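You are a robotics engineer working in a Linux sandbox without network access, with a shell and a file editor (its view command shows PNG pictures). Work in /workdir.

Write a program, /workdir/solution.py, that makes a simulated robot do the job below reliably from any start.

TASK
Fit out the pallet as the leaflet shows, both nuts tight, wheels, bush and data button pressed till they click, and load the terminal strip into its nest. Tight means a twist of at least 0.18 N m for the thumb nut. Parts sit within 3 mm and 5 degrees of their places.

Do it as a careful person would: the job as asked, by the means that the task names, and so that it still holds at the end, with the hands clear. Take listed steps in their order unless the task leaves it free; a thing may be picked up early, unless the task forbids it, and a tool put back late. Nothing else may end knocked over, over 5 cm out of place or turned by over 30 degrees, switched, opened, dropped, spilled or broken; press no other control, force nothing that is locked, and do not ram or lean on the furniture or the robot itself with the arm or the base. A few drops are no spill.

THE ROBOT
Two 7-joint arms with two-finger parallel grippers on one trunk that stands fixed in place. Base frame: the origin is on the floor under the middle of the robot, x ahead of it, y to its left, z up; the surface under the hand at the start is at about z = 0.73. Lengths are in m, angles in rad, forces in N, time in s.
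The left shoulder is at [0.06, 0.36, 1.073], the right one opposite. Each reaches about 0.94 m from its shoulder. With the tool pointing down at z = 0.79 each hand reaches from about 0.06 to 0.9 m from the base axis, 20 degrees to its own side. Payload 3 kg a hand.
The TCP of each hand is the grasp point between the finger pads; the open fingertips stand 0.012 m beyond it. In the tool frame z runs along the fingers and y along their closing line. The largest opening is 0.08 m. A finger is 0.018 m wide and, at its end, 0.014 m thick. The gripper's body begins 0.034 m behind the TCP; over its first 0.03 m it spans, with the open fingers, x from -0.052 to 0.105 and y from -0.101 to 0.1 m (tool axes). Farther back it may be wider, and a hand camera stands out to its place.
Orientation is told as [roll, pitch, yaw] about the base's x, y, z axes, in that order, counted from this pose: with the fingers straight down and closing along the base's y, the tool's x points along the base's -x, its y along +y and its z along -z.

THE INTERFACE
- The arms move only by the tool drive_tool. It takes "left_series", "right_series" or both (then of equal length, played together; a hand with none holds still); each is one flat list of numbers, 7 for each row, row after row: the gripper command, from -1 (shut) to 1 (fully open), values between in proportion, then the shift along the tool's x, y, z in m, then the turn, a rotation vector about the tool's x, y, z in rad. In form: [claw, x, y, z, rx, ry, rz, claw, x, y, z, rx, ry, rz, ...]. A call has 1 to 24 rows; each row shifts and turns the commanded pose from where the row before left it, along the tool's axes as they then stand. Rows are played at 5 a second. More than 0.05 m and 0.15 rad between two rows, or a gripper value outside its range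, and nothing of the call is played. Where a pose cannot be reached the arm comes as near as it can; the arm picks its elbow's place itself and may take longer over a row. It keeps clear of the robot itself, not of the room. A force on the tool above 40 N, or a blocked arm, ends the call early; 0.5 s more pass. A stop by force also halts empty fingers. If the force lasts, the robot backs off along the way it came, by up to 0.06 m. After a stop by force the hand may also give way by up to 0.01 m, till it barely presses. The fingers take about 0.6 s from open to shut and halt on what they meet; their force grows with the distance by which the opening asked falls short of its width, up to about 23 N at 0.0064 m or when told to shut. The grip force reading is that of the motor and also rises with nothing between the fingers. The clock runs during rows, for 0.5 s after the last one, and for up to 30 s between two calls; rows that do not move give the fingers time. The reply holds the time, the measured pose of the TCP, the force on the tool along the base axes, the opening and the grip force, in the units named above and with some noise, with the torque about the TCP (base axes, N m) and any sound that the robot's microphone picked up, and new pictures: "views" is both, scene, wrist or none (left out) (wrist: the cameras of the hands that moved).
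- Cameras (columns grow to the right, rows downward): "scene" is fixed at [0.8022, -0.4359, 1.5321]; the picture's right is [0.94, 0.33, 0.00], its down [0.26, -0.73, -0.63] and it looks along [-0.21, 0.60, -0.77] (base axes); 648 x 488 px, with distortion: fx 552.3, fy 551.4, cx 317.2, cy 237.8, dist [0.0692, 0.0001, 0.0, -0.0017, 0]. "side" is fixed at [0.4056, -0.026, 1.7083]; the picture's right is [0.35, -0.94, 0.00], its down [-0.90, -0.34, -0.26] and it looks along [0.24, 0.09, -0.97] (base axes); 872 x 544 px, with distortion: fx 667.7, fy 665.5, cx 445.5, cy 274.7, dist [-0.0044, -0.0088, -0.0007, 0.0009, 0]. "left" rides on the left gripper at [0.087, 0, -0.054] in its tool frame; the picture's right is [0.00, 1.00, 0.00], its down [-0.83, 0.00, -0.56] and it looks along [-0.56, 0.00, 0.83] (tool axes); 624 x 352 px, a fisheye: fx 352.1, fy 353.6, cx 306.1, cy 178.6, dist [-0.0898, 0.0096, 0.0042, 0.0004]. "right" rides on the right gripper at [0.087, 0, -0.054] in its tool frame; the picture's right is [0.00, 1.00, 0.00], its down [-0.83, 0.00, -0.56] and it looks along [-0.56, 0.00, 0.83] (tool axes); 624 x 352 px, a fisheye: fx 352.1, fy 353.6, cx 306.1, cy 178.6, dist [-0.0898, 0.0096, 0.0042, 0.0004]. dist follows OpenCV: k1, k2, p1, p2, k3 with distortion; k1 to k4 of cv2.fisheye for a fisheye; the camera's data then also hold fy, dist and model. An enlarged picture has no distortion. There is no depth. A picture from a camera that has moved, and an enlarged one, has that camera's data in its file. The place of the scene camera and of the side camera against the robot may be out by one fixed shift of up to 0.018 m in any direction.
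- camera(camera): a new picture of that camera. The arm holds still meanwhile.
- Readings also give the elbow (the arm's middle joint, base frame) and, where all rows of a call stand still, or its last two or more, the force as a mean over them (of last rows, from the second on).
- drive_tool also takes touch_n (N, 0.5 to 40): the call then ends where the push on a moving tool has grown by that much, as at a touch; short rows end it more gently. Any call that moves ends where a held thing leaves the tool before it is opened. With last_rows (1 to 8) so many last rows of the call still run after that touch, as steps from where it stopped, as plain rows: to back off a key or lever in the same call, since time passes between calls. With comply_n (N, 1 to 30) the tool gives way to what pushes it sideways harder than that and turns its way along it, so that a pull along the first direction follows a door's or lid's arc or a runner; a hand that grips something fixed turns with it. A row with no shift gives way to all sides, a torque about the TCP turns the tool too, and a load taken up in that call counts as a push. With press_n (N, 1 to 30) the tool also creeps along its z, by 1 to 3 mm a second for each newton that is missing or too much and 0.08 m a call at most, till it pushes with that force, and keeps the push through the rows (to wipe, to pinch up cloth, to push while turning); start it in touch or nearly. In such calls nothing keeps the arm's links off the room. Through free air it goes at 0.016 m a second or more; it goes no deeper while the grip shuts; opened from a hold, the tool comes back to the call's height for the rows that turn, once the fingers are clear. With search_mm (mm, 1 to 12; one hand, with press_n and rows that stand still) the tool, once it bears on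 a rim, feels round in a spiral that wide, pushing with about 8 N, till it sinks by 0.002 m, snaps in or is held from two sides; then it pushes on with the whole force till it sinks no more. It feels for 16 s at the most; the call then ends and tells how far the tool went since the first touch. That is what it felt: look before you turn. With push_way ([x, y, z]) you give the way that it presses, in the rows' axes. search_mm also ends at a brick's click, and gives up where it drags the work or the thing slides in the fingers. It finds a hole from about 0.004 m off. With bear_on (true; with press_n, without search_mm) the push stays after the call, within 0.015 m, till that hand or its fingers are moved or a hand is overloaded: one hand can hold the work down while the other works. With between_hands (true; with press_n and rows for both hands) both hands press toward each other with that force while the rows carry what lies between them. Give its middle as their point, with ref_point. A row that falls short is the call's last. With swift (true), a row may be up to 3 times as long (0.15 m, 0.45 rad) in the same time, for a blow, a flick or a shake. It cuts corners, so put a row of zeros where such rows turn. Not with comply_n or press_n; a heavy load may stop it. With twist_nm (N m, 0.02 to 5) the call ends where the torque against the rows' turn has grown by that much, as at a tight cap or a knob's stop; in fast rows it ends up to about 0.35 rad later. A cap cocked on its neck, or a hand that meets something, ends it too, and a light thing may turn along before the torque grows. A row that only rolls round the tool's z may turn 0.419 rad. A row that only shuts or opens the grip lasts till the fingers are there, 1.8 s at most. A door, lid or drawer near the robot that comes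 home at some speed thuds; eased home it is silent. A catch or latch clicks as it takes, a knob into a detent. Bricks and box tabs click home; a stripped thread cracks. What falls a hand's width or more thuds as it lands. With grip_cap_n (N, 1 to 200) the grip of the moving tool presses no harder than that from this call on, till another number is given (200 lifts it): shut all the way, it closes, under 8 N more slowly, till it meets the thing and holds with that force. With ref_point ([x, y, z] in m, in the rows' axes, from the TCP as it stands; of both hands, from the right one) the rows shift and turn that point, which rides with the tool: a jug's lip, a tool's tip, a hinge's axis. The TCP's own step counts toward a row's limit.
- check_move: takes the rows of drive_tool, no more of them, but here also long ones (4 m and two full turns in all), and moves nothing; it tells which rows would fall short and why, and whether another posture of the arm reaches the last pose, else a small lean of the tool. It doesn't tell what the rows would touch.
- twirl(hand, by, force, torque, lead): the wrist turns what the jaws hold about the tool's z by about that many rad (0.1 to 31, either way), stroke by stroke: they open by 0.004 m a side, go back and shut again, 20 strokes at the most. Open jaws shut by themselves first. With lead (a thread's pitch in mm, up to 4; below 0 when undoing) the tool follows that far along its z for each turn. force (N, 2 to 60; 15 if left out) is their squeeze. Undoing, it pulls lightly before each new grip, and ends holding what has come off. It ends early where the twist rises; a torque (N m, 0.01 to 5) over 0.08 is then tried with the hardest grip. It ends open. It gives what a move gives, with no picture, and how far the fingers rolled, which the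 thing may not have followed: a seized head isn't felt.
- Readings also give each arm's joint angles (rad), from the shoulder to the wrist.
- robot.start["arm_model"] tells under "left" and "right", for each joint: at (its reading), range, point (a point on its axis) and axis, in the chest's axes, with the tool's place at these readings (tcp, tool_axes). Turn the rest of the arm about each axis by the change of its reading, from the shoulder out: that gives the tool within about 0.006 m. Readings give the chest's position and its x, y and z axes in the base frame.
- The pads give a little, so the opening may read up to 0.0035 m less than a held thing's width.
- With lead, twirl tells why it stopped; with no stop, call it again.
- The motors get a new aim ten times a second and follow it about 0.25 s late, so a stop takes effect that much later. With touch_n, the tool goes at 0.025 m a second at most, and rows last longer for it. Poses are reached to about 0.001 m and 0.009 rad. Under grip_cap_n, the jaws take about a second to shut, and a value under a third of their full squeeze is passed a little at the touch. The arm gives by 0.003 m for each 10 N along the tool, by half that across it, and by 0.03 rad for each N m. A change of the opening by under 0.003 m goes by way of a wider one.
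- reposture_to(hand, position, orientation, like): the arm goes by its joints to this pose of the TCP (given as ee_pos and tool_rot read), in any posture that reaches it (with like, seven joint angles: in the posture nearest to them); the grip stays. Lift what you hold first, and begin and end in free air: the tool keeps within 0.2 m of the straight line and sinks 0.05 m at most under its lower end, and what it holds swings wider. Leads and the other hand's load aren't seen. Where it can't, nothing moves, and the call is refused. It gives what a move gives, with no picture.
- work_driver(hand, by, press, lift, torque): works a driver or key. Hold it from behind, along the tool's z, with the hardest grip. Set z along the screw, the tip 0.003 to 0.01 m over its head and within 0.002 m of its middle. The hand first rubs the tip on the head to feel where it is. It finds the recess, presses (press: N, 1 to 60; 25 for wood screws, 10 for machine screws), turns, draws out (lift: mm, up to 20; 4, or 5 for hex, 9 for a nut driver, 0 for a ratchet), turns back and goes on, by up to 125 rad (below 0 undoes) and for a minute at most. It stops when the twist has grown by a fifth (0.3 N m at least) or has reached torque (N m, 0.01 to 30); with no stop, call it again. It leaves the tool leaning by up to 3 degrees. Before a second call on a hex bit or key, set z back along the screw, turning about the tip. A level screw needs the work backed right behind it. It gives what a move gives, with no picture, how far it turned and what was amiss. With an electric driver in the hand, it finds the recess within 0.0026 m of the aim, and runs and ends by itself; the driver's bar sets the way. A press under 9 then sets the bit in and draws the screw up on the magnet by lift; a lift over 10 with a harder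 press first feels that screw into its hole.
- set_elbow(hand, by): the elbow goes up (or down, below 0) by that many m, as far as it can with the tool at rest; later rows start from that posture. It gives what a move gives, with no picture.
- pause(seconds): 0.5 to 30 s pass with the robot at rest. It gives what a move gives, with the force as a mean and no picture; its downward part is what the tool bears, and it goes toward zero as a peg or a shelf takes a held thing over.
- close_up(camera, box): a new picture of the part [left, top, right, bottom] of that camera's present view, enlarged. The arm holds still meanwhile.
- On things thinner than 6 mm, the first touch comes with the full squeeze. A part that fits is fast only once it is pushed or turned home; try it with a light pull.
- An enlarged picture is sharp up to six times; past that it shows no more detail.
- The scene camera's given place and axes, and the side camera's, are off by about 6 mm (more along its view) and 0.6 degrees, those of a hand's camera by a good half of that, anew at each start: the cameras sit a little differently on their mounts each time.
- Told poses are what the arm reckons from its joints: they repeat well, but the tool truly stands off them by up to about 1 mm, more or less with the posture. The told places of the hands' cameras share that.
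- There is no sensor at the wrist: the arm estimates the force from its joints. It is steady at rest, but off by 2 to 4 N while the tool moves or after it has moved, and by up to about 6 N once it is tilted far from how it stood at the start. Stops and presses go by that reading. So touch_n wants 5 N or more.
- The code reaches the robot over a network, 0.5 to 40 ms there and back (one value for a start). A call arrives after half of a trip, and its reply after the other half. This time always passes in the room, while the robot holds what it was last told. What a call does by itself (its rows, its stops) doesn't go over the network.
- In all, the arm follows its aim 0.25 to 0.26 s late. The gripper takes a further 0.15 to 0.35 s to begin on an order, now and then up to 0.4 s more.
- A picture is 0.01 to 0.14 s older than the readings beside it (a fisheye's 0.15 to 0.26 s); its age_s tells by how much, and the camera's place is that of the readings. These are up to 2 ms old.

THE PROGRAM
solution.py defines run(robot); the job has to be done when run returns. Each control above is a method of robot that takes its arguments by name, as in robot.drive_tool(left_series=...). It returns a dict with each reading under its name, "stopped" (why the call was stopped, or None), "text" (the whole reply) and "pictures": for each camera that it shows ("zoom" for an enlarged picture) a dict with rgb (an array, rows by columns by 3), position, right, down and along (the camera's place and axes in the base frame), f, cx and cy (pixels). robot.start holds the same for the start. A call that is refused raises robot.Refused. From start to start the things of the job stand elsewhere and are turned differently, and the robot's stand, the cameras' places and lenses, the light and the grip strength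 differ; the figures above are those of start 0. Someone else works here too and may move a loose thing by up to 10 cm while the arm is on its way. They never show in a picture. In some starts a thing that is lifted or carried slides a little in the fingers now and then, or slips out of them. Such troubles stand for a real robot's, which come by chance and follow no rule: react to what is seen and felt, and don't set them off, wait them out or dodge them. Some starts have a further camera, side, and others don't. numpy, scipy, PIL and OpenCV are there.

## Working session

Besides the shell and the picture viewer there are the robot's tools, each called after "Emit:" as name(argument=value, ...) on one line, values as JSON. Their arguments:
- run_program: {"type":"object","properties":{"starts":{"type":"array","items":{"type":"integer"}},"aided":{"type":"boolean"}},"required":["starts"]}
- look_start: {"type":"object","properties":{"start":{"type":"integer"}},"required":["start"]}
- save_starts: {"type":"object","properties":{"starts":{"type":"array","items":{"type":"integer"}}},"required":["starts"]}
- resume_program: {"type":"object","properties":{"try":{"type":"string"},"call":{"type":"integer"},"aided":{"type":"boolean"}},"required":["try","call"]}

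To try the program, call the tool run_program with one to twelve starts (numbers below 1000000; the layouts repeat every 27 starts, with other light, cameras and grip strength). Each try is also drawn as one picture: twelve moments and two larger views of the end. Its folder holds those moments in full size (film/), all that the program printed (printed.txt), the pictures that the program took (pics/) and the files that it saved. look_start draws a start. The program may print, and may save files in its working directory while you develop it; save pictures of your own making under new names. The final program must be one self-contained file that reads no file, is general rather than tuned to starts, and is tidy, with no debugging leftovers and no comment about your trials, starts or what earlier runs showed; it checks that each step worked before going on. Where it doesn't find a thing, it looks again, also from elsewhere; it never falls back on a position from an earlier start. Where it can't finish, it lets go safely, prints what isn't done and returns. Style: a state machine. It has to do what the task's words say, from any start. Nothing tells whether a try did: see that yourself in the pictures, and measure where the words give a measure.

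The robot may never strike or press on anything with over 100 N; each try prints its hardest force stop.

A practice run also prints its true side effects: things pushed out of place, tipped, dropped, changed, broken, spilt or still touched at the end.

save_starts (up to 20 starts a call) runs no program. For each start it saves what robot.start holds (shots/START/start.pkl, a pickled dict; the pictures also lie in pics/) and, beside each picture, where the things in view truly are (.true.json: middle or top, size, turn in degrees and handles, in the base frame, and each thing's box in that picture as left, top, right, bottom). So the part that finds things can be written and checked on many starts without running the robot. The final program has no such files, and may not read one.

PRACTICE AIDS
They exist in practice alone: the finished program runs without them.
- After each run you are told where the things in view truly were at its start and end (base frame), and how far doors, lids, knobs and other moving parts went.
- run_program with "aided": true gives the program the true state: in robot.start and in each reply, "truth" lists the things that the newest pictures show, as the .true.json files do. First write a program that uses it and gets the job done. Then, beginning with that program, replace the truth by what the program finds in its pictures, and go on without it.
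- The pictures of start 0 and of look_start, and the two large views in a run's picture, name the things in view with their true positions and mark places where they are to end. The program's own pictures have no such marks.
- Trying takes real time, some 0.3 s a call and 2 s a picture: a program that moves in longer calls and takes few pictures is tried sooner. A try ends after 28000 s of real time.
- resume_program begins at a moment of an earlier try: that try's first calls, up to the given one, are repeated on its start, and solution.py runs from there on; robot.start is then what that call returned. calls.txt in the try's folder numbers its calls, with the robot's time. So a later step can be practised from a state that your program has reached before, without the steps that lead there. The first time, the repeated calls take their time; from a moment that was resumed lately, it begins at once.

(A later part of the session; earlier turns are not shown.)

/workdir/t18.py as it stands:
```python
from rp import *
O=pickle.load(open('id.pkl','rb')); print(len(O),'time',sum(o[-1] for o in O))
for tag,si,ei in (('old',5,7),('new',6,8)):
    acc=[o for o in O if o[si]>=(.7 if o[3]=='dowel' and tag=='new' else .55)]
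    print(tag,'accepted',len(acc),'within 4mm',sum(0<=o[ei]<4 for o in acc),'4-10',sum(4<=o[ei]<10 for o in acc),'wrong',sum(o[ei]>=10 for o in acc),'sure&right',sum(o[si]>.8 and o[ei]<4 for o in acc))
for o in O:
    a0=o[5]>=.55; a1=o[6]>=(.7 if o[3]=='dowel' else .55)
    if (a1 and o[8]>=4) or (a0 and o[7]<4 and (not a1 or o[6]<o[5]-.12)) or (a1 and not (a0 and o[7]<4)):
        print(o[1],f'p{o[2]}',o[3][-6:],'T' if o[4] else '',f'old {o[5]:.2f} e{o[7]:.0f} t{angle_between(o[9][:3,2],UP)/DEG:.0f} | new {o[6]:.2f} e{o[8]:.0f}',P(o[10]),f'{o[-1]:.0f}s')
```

```bash
cd /workdir && cat rp.py && cat src/e_bench.py
```

```text
"""replay helpers: records(run,start) -> list of (name, snap, args, result); world(snap) -> arms, bench; view_at(...)"""
import dev,glob,json,time,sys,pickle; exec(dev.load('z'))
np.set_printoptions(precision=1,suppress=True,linewidth=200)
KIND={k.name:k for k in LEAFLET_ORDER}
def P(p): return f"{p[:3,3]*1e3} tilt {angle_between(p[:3,2],UP)/DEG:.0f} yaw {yaw_of(p)/DEG:.0f}"
def records(run,start):
    f=open(f'/workdir/runs/{run}_start{start}/rec.pkl','rb'); out=[]
    while True:
        try: out.append(pickle.load(f))
        except EOFError: return out
class _R:
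    start=pickle.load(open('/workdir/shots/0/start.pkl','rb'))
def world(snap):
    rd=dict(_R.start,clicks=0); arms=[Arm(_R,h,rd) for h in HANDS]; rd.update(snap['readings'])
    for a in arms: a.correction=snap['corr'][a.hand]; a.mount=snap['mount'][a.hand]; a.aim=a.pose
    b=Bench(); b.board,b.pallet,b.leaflet=snap['board'],snap['pallet'],snap['leaflet']
    b.loose=[Part(KIND[n],p,s) for n,p,s in snap['loose']]
    for s,(f,d,h) in zip(b.seats,snap['seats']): s.filled,s.done,s.height=f,d,h
    return arms,b
def picture(run,start,p):
    fs=[f for f in sorted(glob.glob(f'/workdir/runs/{run}_start{start}/pics/*.png')) if '/000_' not in f]
    pic=json.load(open(fs[p-1][:-3]+'json')); pic['rgb']=cv2.imread(fs[p-1])[:,:,::-1].copy(); return pic
def view_at(run,start,p,arms,screens=()):
    pic=picture(run,start,p); a=min(arms,key=lambda a:np.linalg.norm((a.pose@a.mount)[:3,3]-pic['position']))
    return a.view_of(pic,screens)
def desc(m):
    ln=lambda p:angle_between(p[:3,2],-UP)/DEG
    return f"{m.arm.hand[0].upper()}->{'seat' if m.seat else P(m.target)} c{m.cost:.1f} w{m.grip.width:.0f} lean {ln(m.pick):.0f}/{ln(m.target@m.grip.tool):.0f}"


# ---------------------------------------------------------------- what stands on the table

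TABLE_TOP = 0.73
BOARD_TOP = TABLE_TOP + BOARD_THICKNESS * MM
PLATE_TOP = BOARD_TOP + PLATE_THICKNESS * MM
PALLET, BOARD, HOLDERS = pallet_shape(), board_shape(), holders_shape()
LEAFLET, SURROUNDINGS = leaflet_shape(), surroundings_shape()
BOARD_SLAB = Shape(10).block(*BOARD_HALF, -BOARD_THICKNESS, 0)
ROUND = 24


@dataclass(frozen=True, eq=False)
class Kind:
    """A sort of part. Lengths are in mm, in its own frame, where z is up once it is fitted."""
    name: str
    shape: Shape
    colour: str
    spins: int     # how many turns about z leave it looking the same
    width: float   # along x, where it is gripped
    floor: float   # the fingers stay above this z
    seats: tuple   # its places on the pallet
    seated: float  # its origin's height over the plate there
    travel: float  # how far it slides from the first touch to there
    clicks: bool = False
    reversible: bool = False
    rights_itself: float = 0  # let go at this many degrees from upright, it surely ends upright

    @property
    def large(self):
        return self.width >= 30

    @cached_property
    def radius(self):
        return np.linalg.norm(np.vstack(self.shape.hulls()), axis=1).max()


DOWEL = Kind("dowel", dowel_shape(), "grey", ROUND, 8, -3, DOWEL_HOLES, 8.4, 9, reversible=True)
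NEST = Kind("nest", nest_shape(), "black", 1, 56, -8, ((0, 0),), 8.1, 29)
NUT = Kind("thumb nut", nut_shape(), "yellow", ROUND, 26, -6, STUDS, 32.3, 7, rights_itself=22)
WHEEL = Kind("wheel", wheel_shape(), "white", ROUND, 26, -6, POSTS, 8.7, 12, clicks=True, reversible=True, rights_itself=28)
BUTTON = Kind("data button", button_shape(), "blue", ROUND, 24, -5.5, (BUTTON_HOLE,), 6.2, 9, clicks=True, rights_itself=8)
BUSH = Kind("bush", bush_shape(), "red", ROUND, 18, -6, (BUSH_HOLE,), 6.7, 9, clicks=True, rights_itself=10)
FLAG = Kind("flag", flag_shape(), "yellow", 2, 4, 2, (FLAG_SLOT,), 8, 9, reversible=True)
STRIP = Kind("terminal strip", strip_shape(), "orange", 2, 30, -2, (POCKET,), 18.7, 6)
LEAFLET_ORDER = (DOWEL, NEST, NUT, WHEEL, BUTTON, BUSH, FLAG, STRIP)


@dataclass(eq=False)
class Part:
    kind: Kind
    pose: np.ndarray
    score: float = 1.0
    view: View = None  # the picture that it was last seen in

    @property
    def tilt(self):
        return angle_between(self.pose[:3, 2], UP)


def placed(parts):
    return [(part.kind.shape, part.pose) for part in parts]


@dataclass(eq=False)
class Seat:
    """A place on the pallet, and how far the work there has got."""
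    kind: Kind
    at: tuple
    height: float
    filled: bool = False
    done: bool = False
    efforts: int = 0  # half turns or presses given to its part

    def on(self, pallet):
        return pallet @ pose(np.array([*self.at, self.height]) * MM)

    def fill(self, clicked):
        self.filled, self.efforts = True, 0
        self.done = clicked if self.kind.clicks else self.kind is not NUT


class Terrain:
    """The height of whatever stands at each spot of the table."""
    CORNER = np.array([0.35, -0.65])
    CELLS = (850, 1450)

    def __init__(self, things):
        self.heights = np.full(self.CELLS, TABLE_TOP, np.float32)
        patches = [(apply(where, hull), 0) for shape, where in things for hull in shape.hulls()]
        patches += [(apply(where, rim), depth) for shape, where in things for rim, depth in shape.hollows]
        for corners, depth in sorted(patches, key=lambda patch: patch[0][:, 2].max() + patch[1] / 10):
            outline = cv2.convexHull(((corners[:, 1::-1] - self.CORNER[::-1]) / MM).round().astype(np.int32))
            cv2.fillConvexPoly(self.heights, outline, float(corners[:, 2].max() - depth))
        self.widened = {0: self.heights}

    def under(self, points, margin=0):
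        """The greatest height within margin mm of each point; with a margin below 0, the least."""
        if margin not in self.widened:
            spread, square = (cv2.dilate if margin > 0 else cv2.erode), round(0.41 * abs(margin))
            self.widened[margin] = spread(spread(self.heights, np.ones((2 * square + 1,) * 2, np.uint8)),
                                          cv2.getStructuringElement(cv2.MORPH_CROSS, (3, 3)),
                                          iterations=abs(margin) - square)
        cell = np.clip(((points[..., :2] - self.CORNER) / MM + 0.5).astype(int), 0, np.array(self.CELLS) - 1)
        return self.widened[margin][cell[..., 0], cell[..., 1]]

    def gap(self, points, margin=0):
        return (points[..., 2] - self.under(points, margin)).min(-1)


class Bench:
    """All that is known of the table."""

    def __init__(self):
        self.board = self.pallet = self.leaflet = None
        self.loose = []
        self.seats = [Seat(kind, at, kind.seated) for kind in LEAFLET_ORDER for at in kind.seats]

    @property
    def wall(self):
        """The y of the wall on the left; till the board is found, the wall is taken to be close by."""
        return WALL_ASIDE * MM + (0 if self.board is None else self.board[1, 3])

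    def fitted(self, without=None):
        return [Part(seat.kind, seat.on(self.pallet)) for seat in self.seats if seat.filled and seat is not without]

    def holders(self):
        """The kinds that stand in holders on the board, each with its pose there."""
        places = [(DOWEL, (*at, 18)) for at in DOWEL_HOLDERS] + [(FLAG, (*FLAG_HOLDER, 17))]
        return [(kind, self.board @ pose(np.array(place) * MM)) for kind, place in places]

    def in_holder(self, part):
        return part.tilt < 12 * DEG and any(distance(where, part.pose) < 11 * MM for _, where in self.holders())

    def on_pallet(self, part):
        points = apply(inverse(self.pallet) @ part.pose, part.kind.shape.skin)
        return (np.abs(points[:, :2]) / MM < np.add(PLATE_HALF, 10)).all(1).any()

    def fixed_things(self, without=None):
        return [(HOLDERS, self.board), (PALLET, self.pallet)] + placed(self.fitted(without))

    def near_things(self, without=None):
        """What stands on the board, less one part or seat."""
        return self.fixed_things(without) + placed(part for part in self.loose if part is not without)

    def things(self, without=None):
        if self.board is None:
            return []
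        return [(BOARD_SLAB, self.board), (LEAFLET, self.leaflet), (SURROUNDINGS, self.board)] + self.near_things(without)

    def open_seats(self, kind):
        return [seat for seat in self.seats if seat.kind is kind and not seat.filled]

    def unfinished(self):
        """A seat whose part is in but not yet fast, or None."""
        return next((seat for seat in self.seats if seat.filled and not seat.done), None)

    def parts(self, kind):
        return [part for part in self.loose if part.kind is kind]

    def missing(self):
        """The kinds of which fewer parts are known than are still needed."""
        return [kind for kind in LEAFLET_ORDER if len(self.parts(kind)) < len(self.open_seats(kind))]

    def enter(self, part):
        """Notes a part. Of two that would stand in one place, or of too many, the less clear is dropped."""
        kept = []
        for other in sorted([*self.loose, part], key=lambda known: -known.score):
            apart = all(distance(other.pose, known.pose) > 0.3 * (other.kind.width + known.kind.width) * MM for known in kept)
            if apart and sum(known.kind is other.kind for known in kept) < len(self.open_seats(other.kind)):
                kept.append(other)
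        self.loose = kept

    def terrain(self, without=None, more=()):
        return Terrain(self.things(without) + list(more))

    def ground(self, parts):
        """What a loose part can lie on, with some of the other loose ones."""
        return Terrain([(BOARD_SLAB, self.board), (LEAFLET, self.leaflet), *self.fixed_things(), *placed(parts)])
```

```bash
cd /workdir && export OMP_NUM_THREADS=1 && time python t17.py 034 strip nest flag bush && python t18.py
```

```text
101 time 179.43138766288757
old accepted 68 within 4mm 58 4-10 6 wrong 4 sure&right 38
new accepted 80 within 4mm 71 4-10 6 wrong 3 sure&right 46
305 p22  strip  old 0.82 e4 t167 | new 0.82 e4 [ 701.1 -311.6  742.5] tilt 167 yaw -129 1s
305 p121  strip  old 0.18 e15 t89 | new 0.81 e3 [720.7 -98.9 766.9] tilt 25 yaw -23 3s
305 p123  strip  old 0.14 e6 t176 | new 1.00 e3 [ 722.1 -100.5  764.1] tilt 24 yaw -23 2s
309 p126 flag T old 0.42 e11 t90 | new 0.77 e2 [697.5 -95.2 756.9] tilt 0 yaw 180 2s
309 p127 flag T old 0.34 e19 t0 | new 0.84 e2 [697.5 -95.2 756.9] tilt 0 yaw 180 2s
309 p153  strip  old 0.63 e40 t91 | new 0.63 e40 [ 594.5 -159.2  755.8] tilt 91 yaw 120 2s
309 p155  strip  old 0.49 e31 t90 | new 0.64 e1 [ 593.1 -130.4  783.9] tilt 90 yaw -60 2s
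309 p164  strip  old 0.58 e4 t177 | new 0.84 e2 [550.  -39.1 741.7] tilt 160 yaw -5 2s
309 p166  strip  old 0.71 e13 t95 | new 0.82 e3 [549.3 -37.5 740.9] tilt 161 yaw -5 1s
306 p21 nest  old 0.36 e9 t0 | new 0.77 e2 [883.6 384.6 746.1] tilt 7 yaw 89 3s
306 p25 bush  old 0.57 e2 t0 | new 0.62 e9 [ 708.9 -242.4  735.3] tilt 180 yaw 0 1s
306 p27 nest  old 0.51 e12 t2 | new 0.69 e3 [883.3 385.9 746.4] tilt 173 yaw 89 3s
313 p24 bush  old 0.88 e6 t1 | new 0.90 e6 [ 876.9 -221.9  752. ] tilt 1 yaw -118 2s
304 p16 bush  old 0.93 e20 t0 | new 0.95 e20 [ 766.7 -265.1  744.3] tilt 0 yaw 0 1s
303 p16 bush  old 0.77 e4 t64 | new 0.86 e3 [772.1 -51.4 753.8] tilt 2 yaw -146 1s
301 p13  strip  old 0.90 e6 t0 | new 0.90 e6 [ 862.2 -152.2  747.9] tilt 0 yaw 53 1s
301 p15 bush  old 0.82 e5 t1 | new 0.84 e5 [652.6 -64.9 742.2] tilt 1 yaw -152 1s
317 p20  strip  old 0.53 e2 t10 | new 0.70 e5 [ 782.5 -311.2  743.3] tilt 13 yaw 48 2s
302 p142  strip  old 0.25 e48 t90 | new 0.73 e1 [771.1 -27.1 775.6] tilt 39 yaw 169 3s
302 p144  strip  old 0.35 e33 t90 | new 0.90 e1 [772.2 -29.2 774.2] tilt 39 yaw 168 3s
302 p148  strip T old 0.27 e23 t90 | new 0.71 e2 [773.8 -29.5 775.4] tilt 38 yaw 167 2s
302 p154  strip T old 0.30 e50 t17 | new 0.63 e42 [746.7  -6.3 800.4] tilt 41 yaw 1 3s
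302 p177  strip T old 0.10 e17 t90 | new 0.91 e2 [772.6 -29.6 773.4] tilt 38 yaw 168 3s
real	1m55.568s
user	3m1.829s
sys	0m0.558s
```

```bash
cd /workdir && cat t19.py && export OMP_NUM_THREADS=1 && python t19.py 306:21 306:27 309:153 302:154 317:20 306:25
```

```text
from rp import *
O=pickle.load(open('id.pkl','rb')); ims=[]
for a in sys.argv[1:]:
    s,p=map(int,a.split(':')); o=[o for o in O if o[1]==s and o[2]==p][0]
    snap=[r[1] for r in records(o[0],s) if r[0]=='identify' and r[1]['pics']==p][0]; arms,b=world(snap); v=view_at(o[0],s,p,arms,b.fixed_things())
    im=cv2.resize(dev.overlay(v,[(KIND[o[3]].shape,o[10])]),(380,380)); cv2.putText(im,a,(5,20),0,.6,(255,255,0),2); ims.append(im)
dev.sheet(ims,'v/m.png',4)
```

View /workdir/v/m.png

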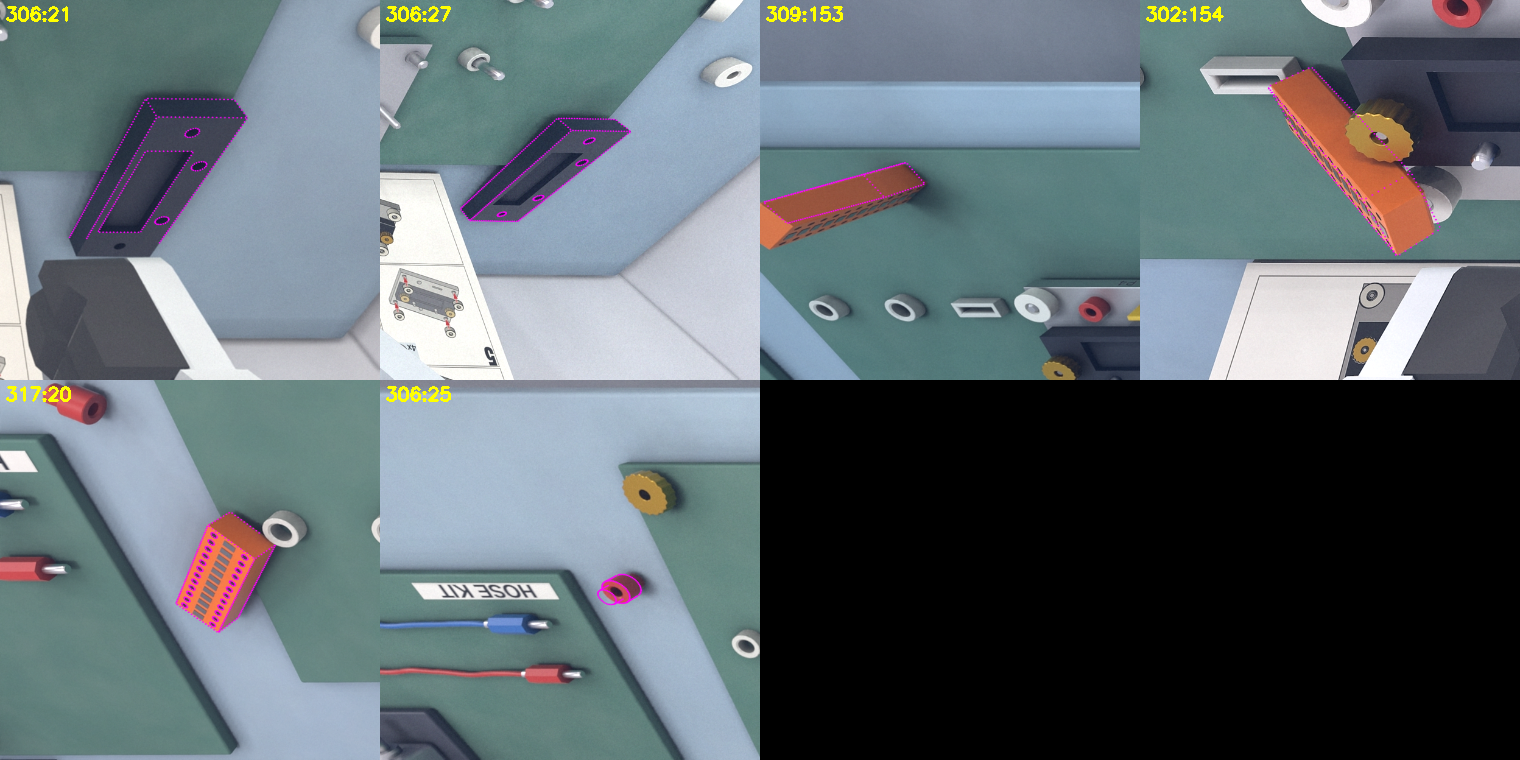

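```bash
cd /workdir && cat src/a_geometry.py | sed -n 1,111p && cat ed.py && grep -n "def viewpoint" -A22 src/g_planning.py && grep -n "def overview" -B2 -A28 src/d_arm.py
```

```text
import itertools
import math
import re
from dataclasses import dataclass
from enum import Enum, auto
from functools import cache, cached_property, lru_cache

import cv2
import numpy as np
from scipy.ndimage import gaussian_filter1d
from scipy.optimize import linear_sum_assignment
from scipy.spatial.transform import Rotation

MM = 0.001
DEG = math.pi / 180
UP = np.array([0.0, 0.0, 1.0])
HANDS = ("left", "right")


# ---------------------------------------------------------------- rigid poses

def turn(vector):
    """Rotation matrix of a rotation vector."""
    return cv2.Rodrigues(np.asarray(vector, float))[0]


def turn_vector(rotation):
    return Rotation.from_matrix(rotation).as_rotvec()


def about_x(angle):
    return turn([angle, 0, 0])


def about_y(angle):
    return turn([0, angle, 0])


def about_z(angle):
    return turn([0, 0, angle])


def pose(position=(0, 0, 0), rotation=None):
    matrix = np.eye(4)
    matrix[:3, 3] = position
    if rotation is not None:
        matrix[:3, :3] = rotation
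    return matrix


def inverse(p):
    return pose(-p[:3, :3].T @ p[:3, 3], p[:3, :3].T)


def apply(p, points):
    return np.asarray(points) @ p[:3, :3].T + p[:3, 3]


def shifted(p, vector):
    return pose(p[:3, 3] + vector, p[:3, :3])


def raised(p, height):
    return shifted(p, height * UP)


def unit(vector):
    return vector / (np.linalg.norm(vector, axis=-1, keepdims=True) + 1e-12)


def square_to(vector, axis):
    """The part of the vector that is square to a unit axis."""
    return vector - (vector * axis).sum(-1, keepdims=True) * axis


def wrap(angle):
    return (angle + math.pi) % (2 * math.pi) - math.pi


def yaw_of(p):
    return math.atan2(p[1, 0], p[0, 0])


def angle_between(a, b):
    return math.acos(np.clip(unit(a) @ unit(b), -1, 1))


def swing(a, b):
    """Smallest rotation that takes direction a to direction b."""
    axis = np.cross(a, b)
    if np.linalg.norm(axis) < 1e-9:
        axis = np.cross(a, [1, 0, 0] if abs(a[0]) < 0.9 else [0, 1, 0])
    return turn(unit(axis) * angle_between(a, b))


def level_at(p, height):
    """The pose, made level and put at that height."""
    return pose([*p[:2, 3], height], about_z(yaw_of(p)))


def distance(p, q):
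    return float(np.linalg.norm(p[:3, 3] - q[:3, 3]))


END_OVER_END = np.diag([1.0, -1.0, -1.0, 1.0])
TOOL_DOWN = np.diag([-1.0, 1.0, -1.0])


def tool_rotation(yaw, lean=0.0):
    """Fingers down, turned by yaw; a positive lean tips the hand toward its camera's side."""
    return about_z(yaw) @ about_y(-lean) @ TOOL_DOWN
def sub(f,a,b,n=1):
    f='/workdir/'+f; s=open(f).read(); assert a in s,(f,a); open(f,'w').write(s.replace(a,b) if n==0 else s.replace(a,b,n))
def cut(f,a,b,new):
    """replace from the start of a up to the start of b (None: the end)"""
    f='/workdir/'+f; s=open(f).read(); i=s.index(a); j=len(s) if b is None else s.index(b,i+1); open(f,'w').write(s[:i]+new+s[j:])
361:    def viewpoint(self, arm, point, reach, turn_by):
362-        """A pose from which the arm's camera sees the point, as near to that distance and turn as may be."""
363-        choices = list(itertools.product((1, 1.15, 1.3), (1, 0.7, 0.4, 0), (0, 10, 20, 30)))
364-        poses = np.array([arm.looking_at(point, reach * farther, tool_rotation(arm.bearing(point) + turn_by * share, lean * DEG))
365-                          for farther, share, lean in choices])
366-        extra = np.array([5 * farther - 4 * share + lean / 20 for farther, share, lean in choices])
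367-        costs = pose_costs(arm, poses, self.bench.terrain(), finger_skin(80, 0)) + extra
368-        return poses[costs.argmin()] if np.isfinite(costs.min()) else None
369-
370-    def pallet_pull(self, spare):
371-        """How far the pallet has to come nearer for all its seats to be reached with that much to spare."""
372-        def reached(seat, pallet):
373-            point, lean = seat.on(pallet)[:3, 3], {NUT: 0, NEST: 3, STRIP: 3}.get(seat.kind, 18) * DEG
374-            return any(arm.posture(pose(point, tool_rotation(arm.bearing(point), share * lean))[None])[0] > spare
375-                       for arm in self.arms for share in (0, 1))
376-
377-        pulls = np.arange(0, 0.1, 0.005)
378-        return next((pull for pull in pulls if all(reached(seat, shifted(self.bench.pallet, [-pull, 0, 0]))
379-                                                   for seat in self.bench.seats)), pulls[-1])
380-
381-    def post_grip(self, arm):
382-        """A grip on the pallet's front post on the arm's own side that leaves room for the other hand."""
383-        pallet, (x, y) = self.bench.pallet, POSTS[2]
255-        return view
256-
257:    def overview(self):
258-        return self.view_of(self.robot.camera(camera=self.hand)["pictures"][self.hand])
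259-
260-    def close_up(self, point, radius, screens=()):
261-        """An enlarged picture of a ball round the point, with the things that may hide some of it."""
262-        camera = self.camera
263-        local = apply(inverse(self.pose @ self.mount @ self.correction), [point])
264-        half = np.clip(radius / np.linalg.norm(local) * camera.focal[0], 52, camera.size[1] / 2)
265-        middle = np.clip(pixels_of(local, camera.focal, camera.centre, camera.lens)[0], half, camera.size - half)
266-        box = np.r_[middle - half, middle + half].round().astype(int).tolist()
267-        return self.view_of(self.robot.close_up(camera=self.hand, box=box)["pictures"]["zoom"], screens)
268-
269-
270-def move_together(arms, shift, step):
271-    """Shifts both hands alike."""
272-    rows = {arm.hand + "_series": arm.rows_to(shifted(arm.aim, shift), step) + arm.still(1) for arm in arms}
273-    count = max(map(len, rows.values()))
274-    series = {key: sum(own + own[-1:] * (count - len(own)), []) for key, own in rows.items()}
275-    if arms[0].note(arms[0].robot.drive_tool(**series))["stopped"]:
276-        for arm in arms:
277-            arm.aim = arm.pose
278-        raise Mishap("the hands were stopped as they moved together")
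```

```bash
cd /workdir && cat mock.py && cat tail.py && cat drop.py
```

```text
"""a crude stand-in for the robot, with perception replaced by the truth: tests the flow of the state machine"""
import sys,pickle,time
exec(open('t11.py').read().split("if __name__")[0].replace("dev.load('g')","dev.load('z')"))
import random
class Refused(Exception): pass
class Mock:
    Refused=Refused
    def __init__(s,n,trouble=0):
        s.start=pickle.load(open(f'shots/{n}/start.pkl','rb')); s.arms,s.world,_,_=setup(n); s.t=0; s.n=0; s.trouble=trouble; s.rng=random.Random(n)
        s.pose={a.hand:a.pose for a in s.arms}; s.open={h:.08 for h in HANDS}; s.turned=0; s.job=None; s.minspare=1; s.held={}; s.q={a.hand:np.array(s.start[a.hand+'_joint angles']) for a in s.arms}; s.ey=0; s.rep=0; s.swiv=0; s.last=None; s.lim=9
    def reply(s,stopped=None,text=''):
        r={'stopped':stopped,'text':text,'time_s':s.t}
        for h in HANDS:
            r[h+'_ee_pos']=s.pose[h][:3,3].tolist(); r[h+'_tool_rot']=Rotation.from_matrix(s.pose[h][:3,:3]@TOOL_DOWN).as_euler('xyz').tolist(); r[h+'_opening']=s.open[h]; r[h+'_joint angles']=s.q[h].tolist()
        return r
    def reposture_to(s,hand,position,orientation,like):
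        s.q[hand]=np.array(like); s.rep+=1; s.swiv+=s.last!='rep'; s.last='rep'; s.t+=1; return s.reply()
    def drive_tool(s,**kw):
        s.last='drive'; s.n+=1; stopped=None; text=''; state=s.job.now
        for a in s.arms:
            h=a.hand
            if h+'_series' not in kw: continue
            rows=np.array(kw[h+'_series']).reshape(-1,7); assert 1<=len(rows)<=24; s.t+=.5+.2*len(rows)
            for r in rows:
                assert np.linalg.norm(r[1:4])<=.05 and (np.linalg.norm(r[4:])<=.15 or (abs(r[6])<=.419 and r[4]==r[5]==0)),(state,r)
                s.pose[h]=s.pose[h]@pose(r[1:4],turn(r[4:])); sp,roll,_=a.posture(s.pose[h][None])
                if np.abs(r[1:]).max()>0:
                    s.q[h]=a.chain.toward(s.q[h],s.pose[h]); s.ey=max(s.ey,a.chain.at(s.q[h])[2][1,1]); lim=np.minimum(s.q[h]-a.chain.limits[:,0],a.chain.limits[:,1]-s.q[h]); s.lim=min(s.lim,lim.min())
                    if lim.min()<.08: print('   limit',state,h,lim.argmin(),s.q[h].round(2))
                if sp[0]<.004 or not a.roll_range[0]+.1<roll[0]<a.roll_range[1]-.1: print('   reach',state,h,s.pose[h][:3,3]*1e3,sp*1e3,roll/DEG)
                w=(r[0]+1)*.04
                if w<.001 and s.open[h]>w:
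                    if state=='grasp' and h not in s.held:
                        m=s.job.move; s.open[h]=m.grip.width*MM-.001; p=min(s.world.loose,key=lambda p:distance(p.pose,m.part.pose)); s.held[h]=(p,inverse(m.grip.tool)); s.world.loose.remove(p)
                    elif state=='tighten': s.open[h]=.025
                    elif state=='pull_pallet': s.open[h]=.0078
                elif w>.001:
                    s.open[h]=w
                    if h in s.held:
                        p,rel=s.held.pop(h); p.pose=righted(p.kind,levelled(s.pose[h]@rel))
                        if state!='insert': s.world.loose.append(p)
            if 'touch_n' in kw and state in('insert','set_down'):
                m=s.job.move; z=(m.target@inverse(s.job.held))[2,3]
                if s.rng.random()<s.trouble and state=='insert': z+=m.part.kind.travel*MM
                elif m.part.kind.clicks and s.rng.random()>s.trouble: text='heard: snap'
                s.pose[h][2,3]=z; stopped='as much as was asked'
            if state=='tighten' and len(rows)==1 and rows[0][6]: s.open[h]=.0247+.0004*(s.n//3%2)
            if state=='press' and 'touch_n' in kw and s.rng.random()<.5: text='heard: snap'
            if h in s.held and state=='carry' and s.rng.random()<s.trouble:
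                s.world.loose.append(s.held.pop(h)[0]); s.open[h]=0; stopped='a held thing left'
        return s.reply(stopped,text)
class FakeView:
    screens=[]
def test(n,trouble):
    m=Mock(n,trouble); w=m.world; g=globals(); R=m.rng
    Arm.overview=lambda s:FakeView(); Arm.close_up=lambda s,*a:FakeView()
    g.update(find_board=lambda v:w.board,find_pallet=lambda v,b:m.job.bench.pallet if m.job.bench.pallet is not None else w.pallet,find_leaflet=lambda v,b:w.leaflet,fit_level=lambda sh,st,*a,**k:(st,1),fit=lambda sh,st,*a,**k:(st,1),calibrate=lambda v,s,p:(np.eye(4),p),agreement=lambda *a:1,
      search_holders=lambda *a:None,search_table=lambda a,b,*r,**k:[b.enter(Part(p.kind,p.pose.copy())) for p in w.loose],look_again=lambda a,b,p:Part(p.kind,p.pose,float(R.random()>trouble/2)),measure_pallet=lambda *a:FakeView(),
      measure_held=lambda a,k,h:h if R.random()>trouble/2 else None,measure_seated=lambda v,b,s:Part(s.kind,s.on(b.pallet)),fell_into=lambda *a:False)
    job=m.job=Job(m)
    for st in State:
        if st is not State.END:
            def mk(name,f):
                def h(): job.now=name; return f()
                return h
            setattr(job,st.name.lower(),mk(st.name.lower(),getattr(job,st.name.lower())))
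    t0=time.time(); job.run(); print(n,f'sim {m.t:.0f}s calls {m.n} swivels {m.swiv}/{m.rep} elbow gap {(w.board[1,3]+.54-.12-m.ey)*1e3:.0f} lim {m.lim:.2f} cpu {time.time()-t0:.0f}s',flush=True)
if __name__=='__main__':
    for n in [int(a) for a in sys.argv[2:]] or range(27): test(n,float(sys.argv[1]))


# ---- development logging (not part of the final program)
import time as _time, pickle as _pickle, traceback as _tb
np.set_printoptions(precision=1, suppress=True, linewidth=220)
_log = open('log.txt', 'w'); _rec = open('rec.pkl', 'wb')
_S = dict(calls=0, t=0.0, pics=0, job=None, truth=[], ey=0)
def L(*a): print(*a, file=_log, flush=True)
def P(p): return f"{p[:3,3]*1e3} tilt {angle_between(p[:3,2],UP)/DEG:.1f} yaw {yaw_of(p)/DEG:.1f}"
class _Robot:
    def __init__(s, r): s.r = r; s.start = r.start; s.Refused = r.Refused
    def __getattr__(s, name):
        def call(**kw):
            _S['calls'] += 1
            rep = getattr(s.r, name)(**kw)
            _S['t'] = rep.get('time_s', _S['t'])
            if rep.get('pictures'): _S['pics'] += 1
            if rep.get('truth'): _S['truth'] = rep['truth']
            if 'left_elbow' in rep: _S['ey'] = max(_S['ey'], rep['left_elbow'][1])
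            if name == 'reposture_to': L(f"    [{_S['calls']}] ELBOW {kw['hand']} {np.array(_S['el'][kw['hand']])*100} -> {np.array(rep[kw['hand']+'_elbow'])*100} dq {np.abs(np.array(rep[kw['hand']+'_joint angles'])-kw['like']).max():.3f} dp {(np.array(rep[kw['hand']+'_ee_pos'])-kw['position'])*1e3} t {_S['t']:.1f} {rep['stopped'] or ''}")
            if 'left_elbow' in rep: _S['el'] = {h: rep[h+'_elbow'] for h in HANDS}
            if name == 'drive_tool':
                h = 'left' if 'left_series' in kw else 'right'
                extra = [x for x in rep['text'].split('\n') if not re.match(r'(time_s|left_|right_|chest|truth|left joints|right joints|stops so far)', x.strip())]
                opts = {k: v for k, v in kw.items() if 'series' not in k and k not in ('push_way', 'grip_cap_n')}
                if opts or extra or abs(np.array(rep[h+'_wrist_force'])).max() > 7:
                    L(f"    [{_S['calls']}] {h[0]} {opts} {np.array(rep[h+'_ee_pos'])*1e3} F{np.array(rep[h+'_wrist_force'])} Tz {rep[h+'_ft_torque'][2]} op {rep[h+'_opening']*1e3:.1f}", ' | '.join(x[:110] for x in extra))
                elif kw[h+'_series'][1:6] == [0]*5 and len(kw[h+'_series']) == 7 and kw[h+'_series'][6]: _S.setdefault('rip', []).append((rep[h+'_opening']*1e3, rep[h+'_ft_torque'][2], rep[h+'_finger_force']))
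            return rep
        return call
def _wrap_state(name):
    f = getattr(Job, name)
    def g(self):
        L(f"[{_S['calls']} p{_S['pics']}] {_S['t']:.0f}s cpu {_time.process_time():.0f} {name.upper()}")
        try: r = f(self)
        except Mishap as e: L('  MISHAP', e); raise
        m = self.move
        if name == 'choose' and r is State.APPROACH:
            ln = lambda p: angle_between(p[:3, 2], -UP) / DEG
            L(f"  {m.part.kind.name} {P(m.part.pose)} {m.arm.hand} -> {m.seat.at if m.seat else 'spot '+P(m.target)} cost {m.cost:.1f} w {m.grip.width:.1f} play {m.play} lean {ln(m.pick):.0f}/{ln(m.target@m.grip.tool):.0f}")
        if name == 'choose' and r is State.DRAG: L(f"  DRAG {m.part.kind.name} {P(m.part.pose)} {m.arm.hand} from {P(m.start)} by {m.shift*1e3} cost {m.cost:.1f}")
        if name == 'survey':
            for p in self.bench.loose: L('  ', p.kind.name, P(p.pose), f'{p.score:.2f}')
        if name in ('find_kit', 'survey', 'calibrate', 'pull_pallet'):
            b = self.bench; L('  board', P(b.board), 'pallet', P(b.pallet), 'leaflet', P(b.leaflet))
        if name == 'calibrate':
            for a in self.arms: L('  corr', a.correction[:3, 3] * 1e3, turn_vector(a.correction[:3, :3]) / DEG)
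        if name == 'carry' and r is State.INSERT: L('  target', P(m.target), 'tool z goal %.1f' % ((m.target @ inverse(self.held))[2, 3] * 1e3))
        return r
    setattr(Job, name, g)
for _s in State:
    if _s is not State.END: _wrap_state(_s.name.lower())
_move = Arm.move
def _logged_move(arm, *goals, **k):
    ys, _ = arm.chain.elbow_along(arm.joints, goals); q0 = arm.joints
    _pickle.dump((arm.hand, q0, arm.aim, goals), _mov)
    try: _move(arm, *goals, **k)
    finally:
        y = arm.readings[arm.hand + '_elbow'][1]; _pickle.dump((arm.joints, arm.pose), _mov); _mov.flush()
        if abs(y - ys[-1]) > .012: L(f"    [{_S['calls']}] PRED {arm.hand} from {ys[0]*1e3:.0f} pred {ys[-1]*1e3:.0f} got {y*1e3:.0f} q {q0} -> {arm.joints}")
Arm.move = _logged_move; _mov = open('mov.pkl', 'wb')
def _plain(x):
    b = _S['job'].bench
    if isinstance(x, Arm): return ('arm', x.hand)
    if isinstance(x, Kind): return ('kind', x.name)
    if isinstance(x, Part): return ('part', x.kind.name, x.pose, x.score, b.loose.index(x) if x in b.loose else -1)
    if isinstance(x, Seat): return ('seat', b.seats.index(x))
    if isinstance(x, Bench): return ('bench',)
    if isinstance(x, (View, Terrain)): return (type(x).__name__,)
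    if isinstance(x, Shape): return ('shape', next((k.name for k in LEAFLET_ORDER if k.shape is x), '?'))
    if isinstance(x, (list, tuple)): return ('list', [_plain(y) for y in x])
    return ('value', x)
def _snapshot():
    j = _S['job']; b = j.bench
    return dict(board=b.board, pallet=b.pallet, leaflet=b.leaflet, loose=[(p.kind.name, p.pose, p.score) for p in b.loose],
                seats=[(s.filled, s.done, s.height) for s in b.seats], corr={a.hand: a.correction for a in j.arms}, mount={a.hand: a.mount for a in j.arms},
                readings={k: v for k, v in j.readings.items() if k.startswith(HANDS)}, call=_S['calls'], pics=_S['pics'], truth=_S['truth'])
def _wrap(name, show):
    f = globals()[name]
    def g(*a, **k):
        snap, args = _snapshot(), [_plain(x) for x in a]
        try: r = f(*a, **k)
        except Mishap: _pickle.dump((name, snap, args, None), _rec); _rec.flush(); raise
        _pickle.dump((name, snap, args, _plain(r)), _rec); _rec.flush()
        L(f"  p{_S['pics']} {name}:", show(r, *a, **k)); return r
    globals()[name] = g
def _d(a, b): d = difference(a, b); return f"{d[:3]*1e3} {d[3:]/DEG}"
_wrap('look_again', lambda r, arm, b, part: f"{r.score:.2f} {_d(matched(r.kind, r.pose, part.pose), part.pose)}")
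_wrap('identify', lambda r, kind, spot, *a, **k: f"{kind.name} {r[1]:.2f} {P(r[0])} from {spot[:2,3]*1e3}")
_wrap('measure_seated', lambda r, view, b, seat, *a: f"{seat.kind.name} {r.score:.2f} {_d(matched(r.kind, r.pose, seat.on(b.pallet)), seat.on(b.pallet))}")
_wrap('measure_pallet', lambda r, arm, b, *a: f"{P(b.pallet)} {agreement(PALLET, b.pallet, [r]):.2f}")
_wrap('stray_spots', lambda r, *a: ' '.join(str(p[:2,3]*1e3) for p in r))
_wrap('fingers_slip', lambda r, arm: f"{r} " + ' '.join('%.1f/%.2f' % x[:2] for x in _S['rip']) + ' gf %.1f' % _S.pop('rip')[-1][2])
def _held(r, arm, kind, held):
    return ('None' if r is None else _d(r, held)) + f' op {arm.opening*1e3:.1f} gf {arm.readings[arm.hand+"_finger_force"]}'
_wrap('measure_held', _held)
def run(robot):
    job = _S['job'] = Job(_Robot(robot))
    try: job.run()
    except Exception: L(_tb.format_exc()); raise
    print(f"t {_S['t']:.0f} calls {_S['calls']} mishaps {len(job.mishaps)} cpu {_time.process_time():.0f} MB {__import__('resource').getrusage(0).ru_maxrss >> 10} elbow y {_S['ey']:.2f}")


# ---- practice only: lets parts go on the way, to exercise the recovery
_rng = np.random.default_rng(); _carry = Job.carry; _grasp = Job.grasp; _recover = Job.recover; _D = dict(fresh=False, n=0, row=0, done=-1, kinds=[])
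_P = {'dowel': .2, 'nest': .6, 'thumb nut': .12, 'wheel': .25, 'data button': .25, 'bush': .25, 'flag': .25, 'terminal strip': .4}
def _g(self):
    r = _grasp(self); _D['fresh'] = True; return r
def _c(self):
    fresh, _D['fresh'] = _D['fresh'], False
    m = self.move; arm, kind = m.arm, m.part.kind
    if fresh and kind.name not in _D['kinds'] and _rng.random() < _P[kind.name]:
        _D['kinds'].append(kind.name); _D['row'] = -1
        for o in self.arms:
            if o is not arm: self.park(o)
        way = route(arm, raised(m.target, (kind.travel + 12) * MM) @ inverse(self.held), self.bench.terrain(), apply(self.held, kind.shape.skin))
        k = min(len(way), 1 + int(_rng.random() * (len(way) + 1))) if _rng.random() < .4 else max(1, len(way) - int(_rng.choice([0, 1, 1, 2, 2, 3])))
        arm.follow(way[:k], self.bench.wall); at = arm.pose @ self.held
        arm.set_opening(arm.opening + .009)
        try: arm.play(arm.still(2) + ([] if k == len(way) or _rng.random() < .5 else arm.rows_to(way[k], .02)) + arm.still(3))
        except Mishap: pass
        self.held = None
        L(f"[{_S['calls']} p{_S['pics']}] 0s DROP\n  MISHAP DROPPED {kind.name} {k}/{len(way)} at {P(at)}")
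        raise Mishap('dropped on purpose')
    return _carry(self)
def _r(self):
    done = sum(s.done for s in self.bench.seats)
    _D['row'] = _D['row'] + 1 if done == _D['done'] else min(_D['row'], 0) + 1; _D['done'] = done
    if _D['row'] > 3: return State.GIVE_UP
    return _recover(self)
Job.carry, Job.grasp, Job.recover = _c, _g, _r
```

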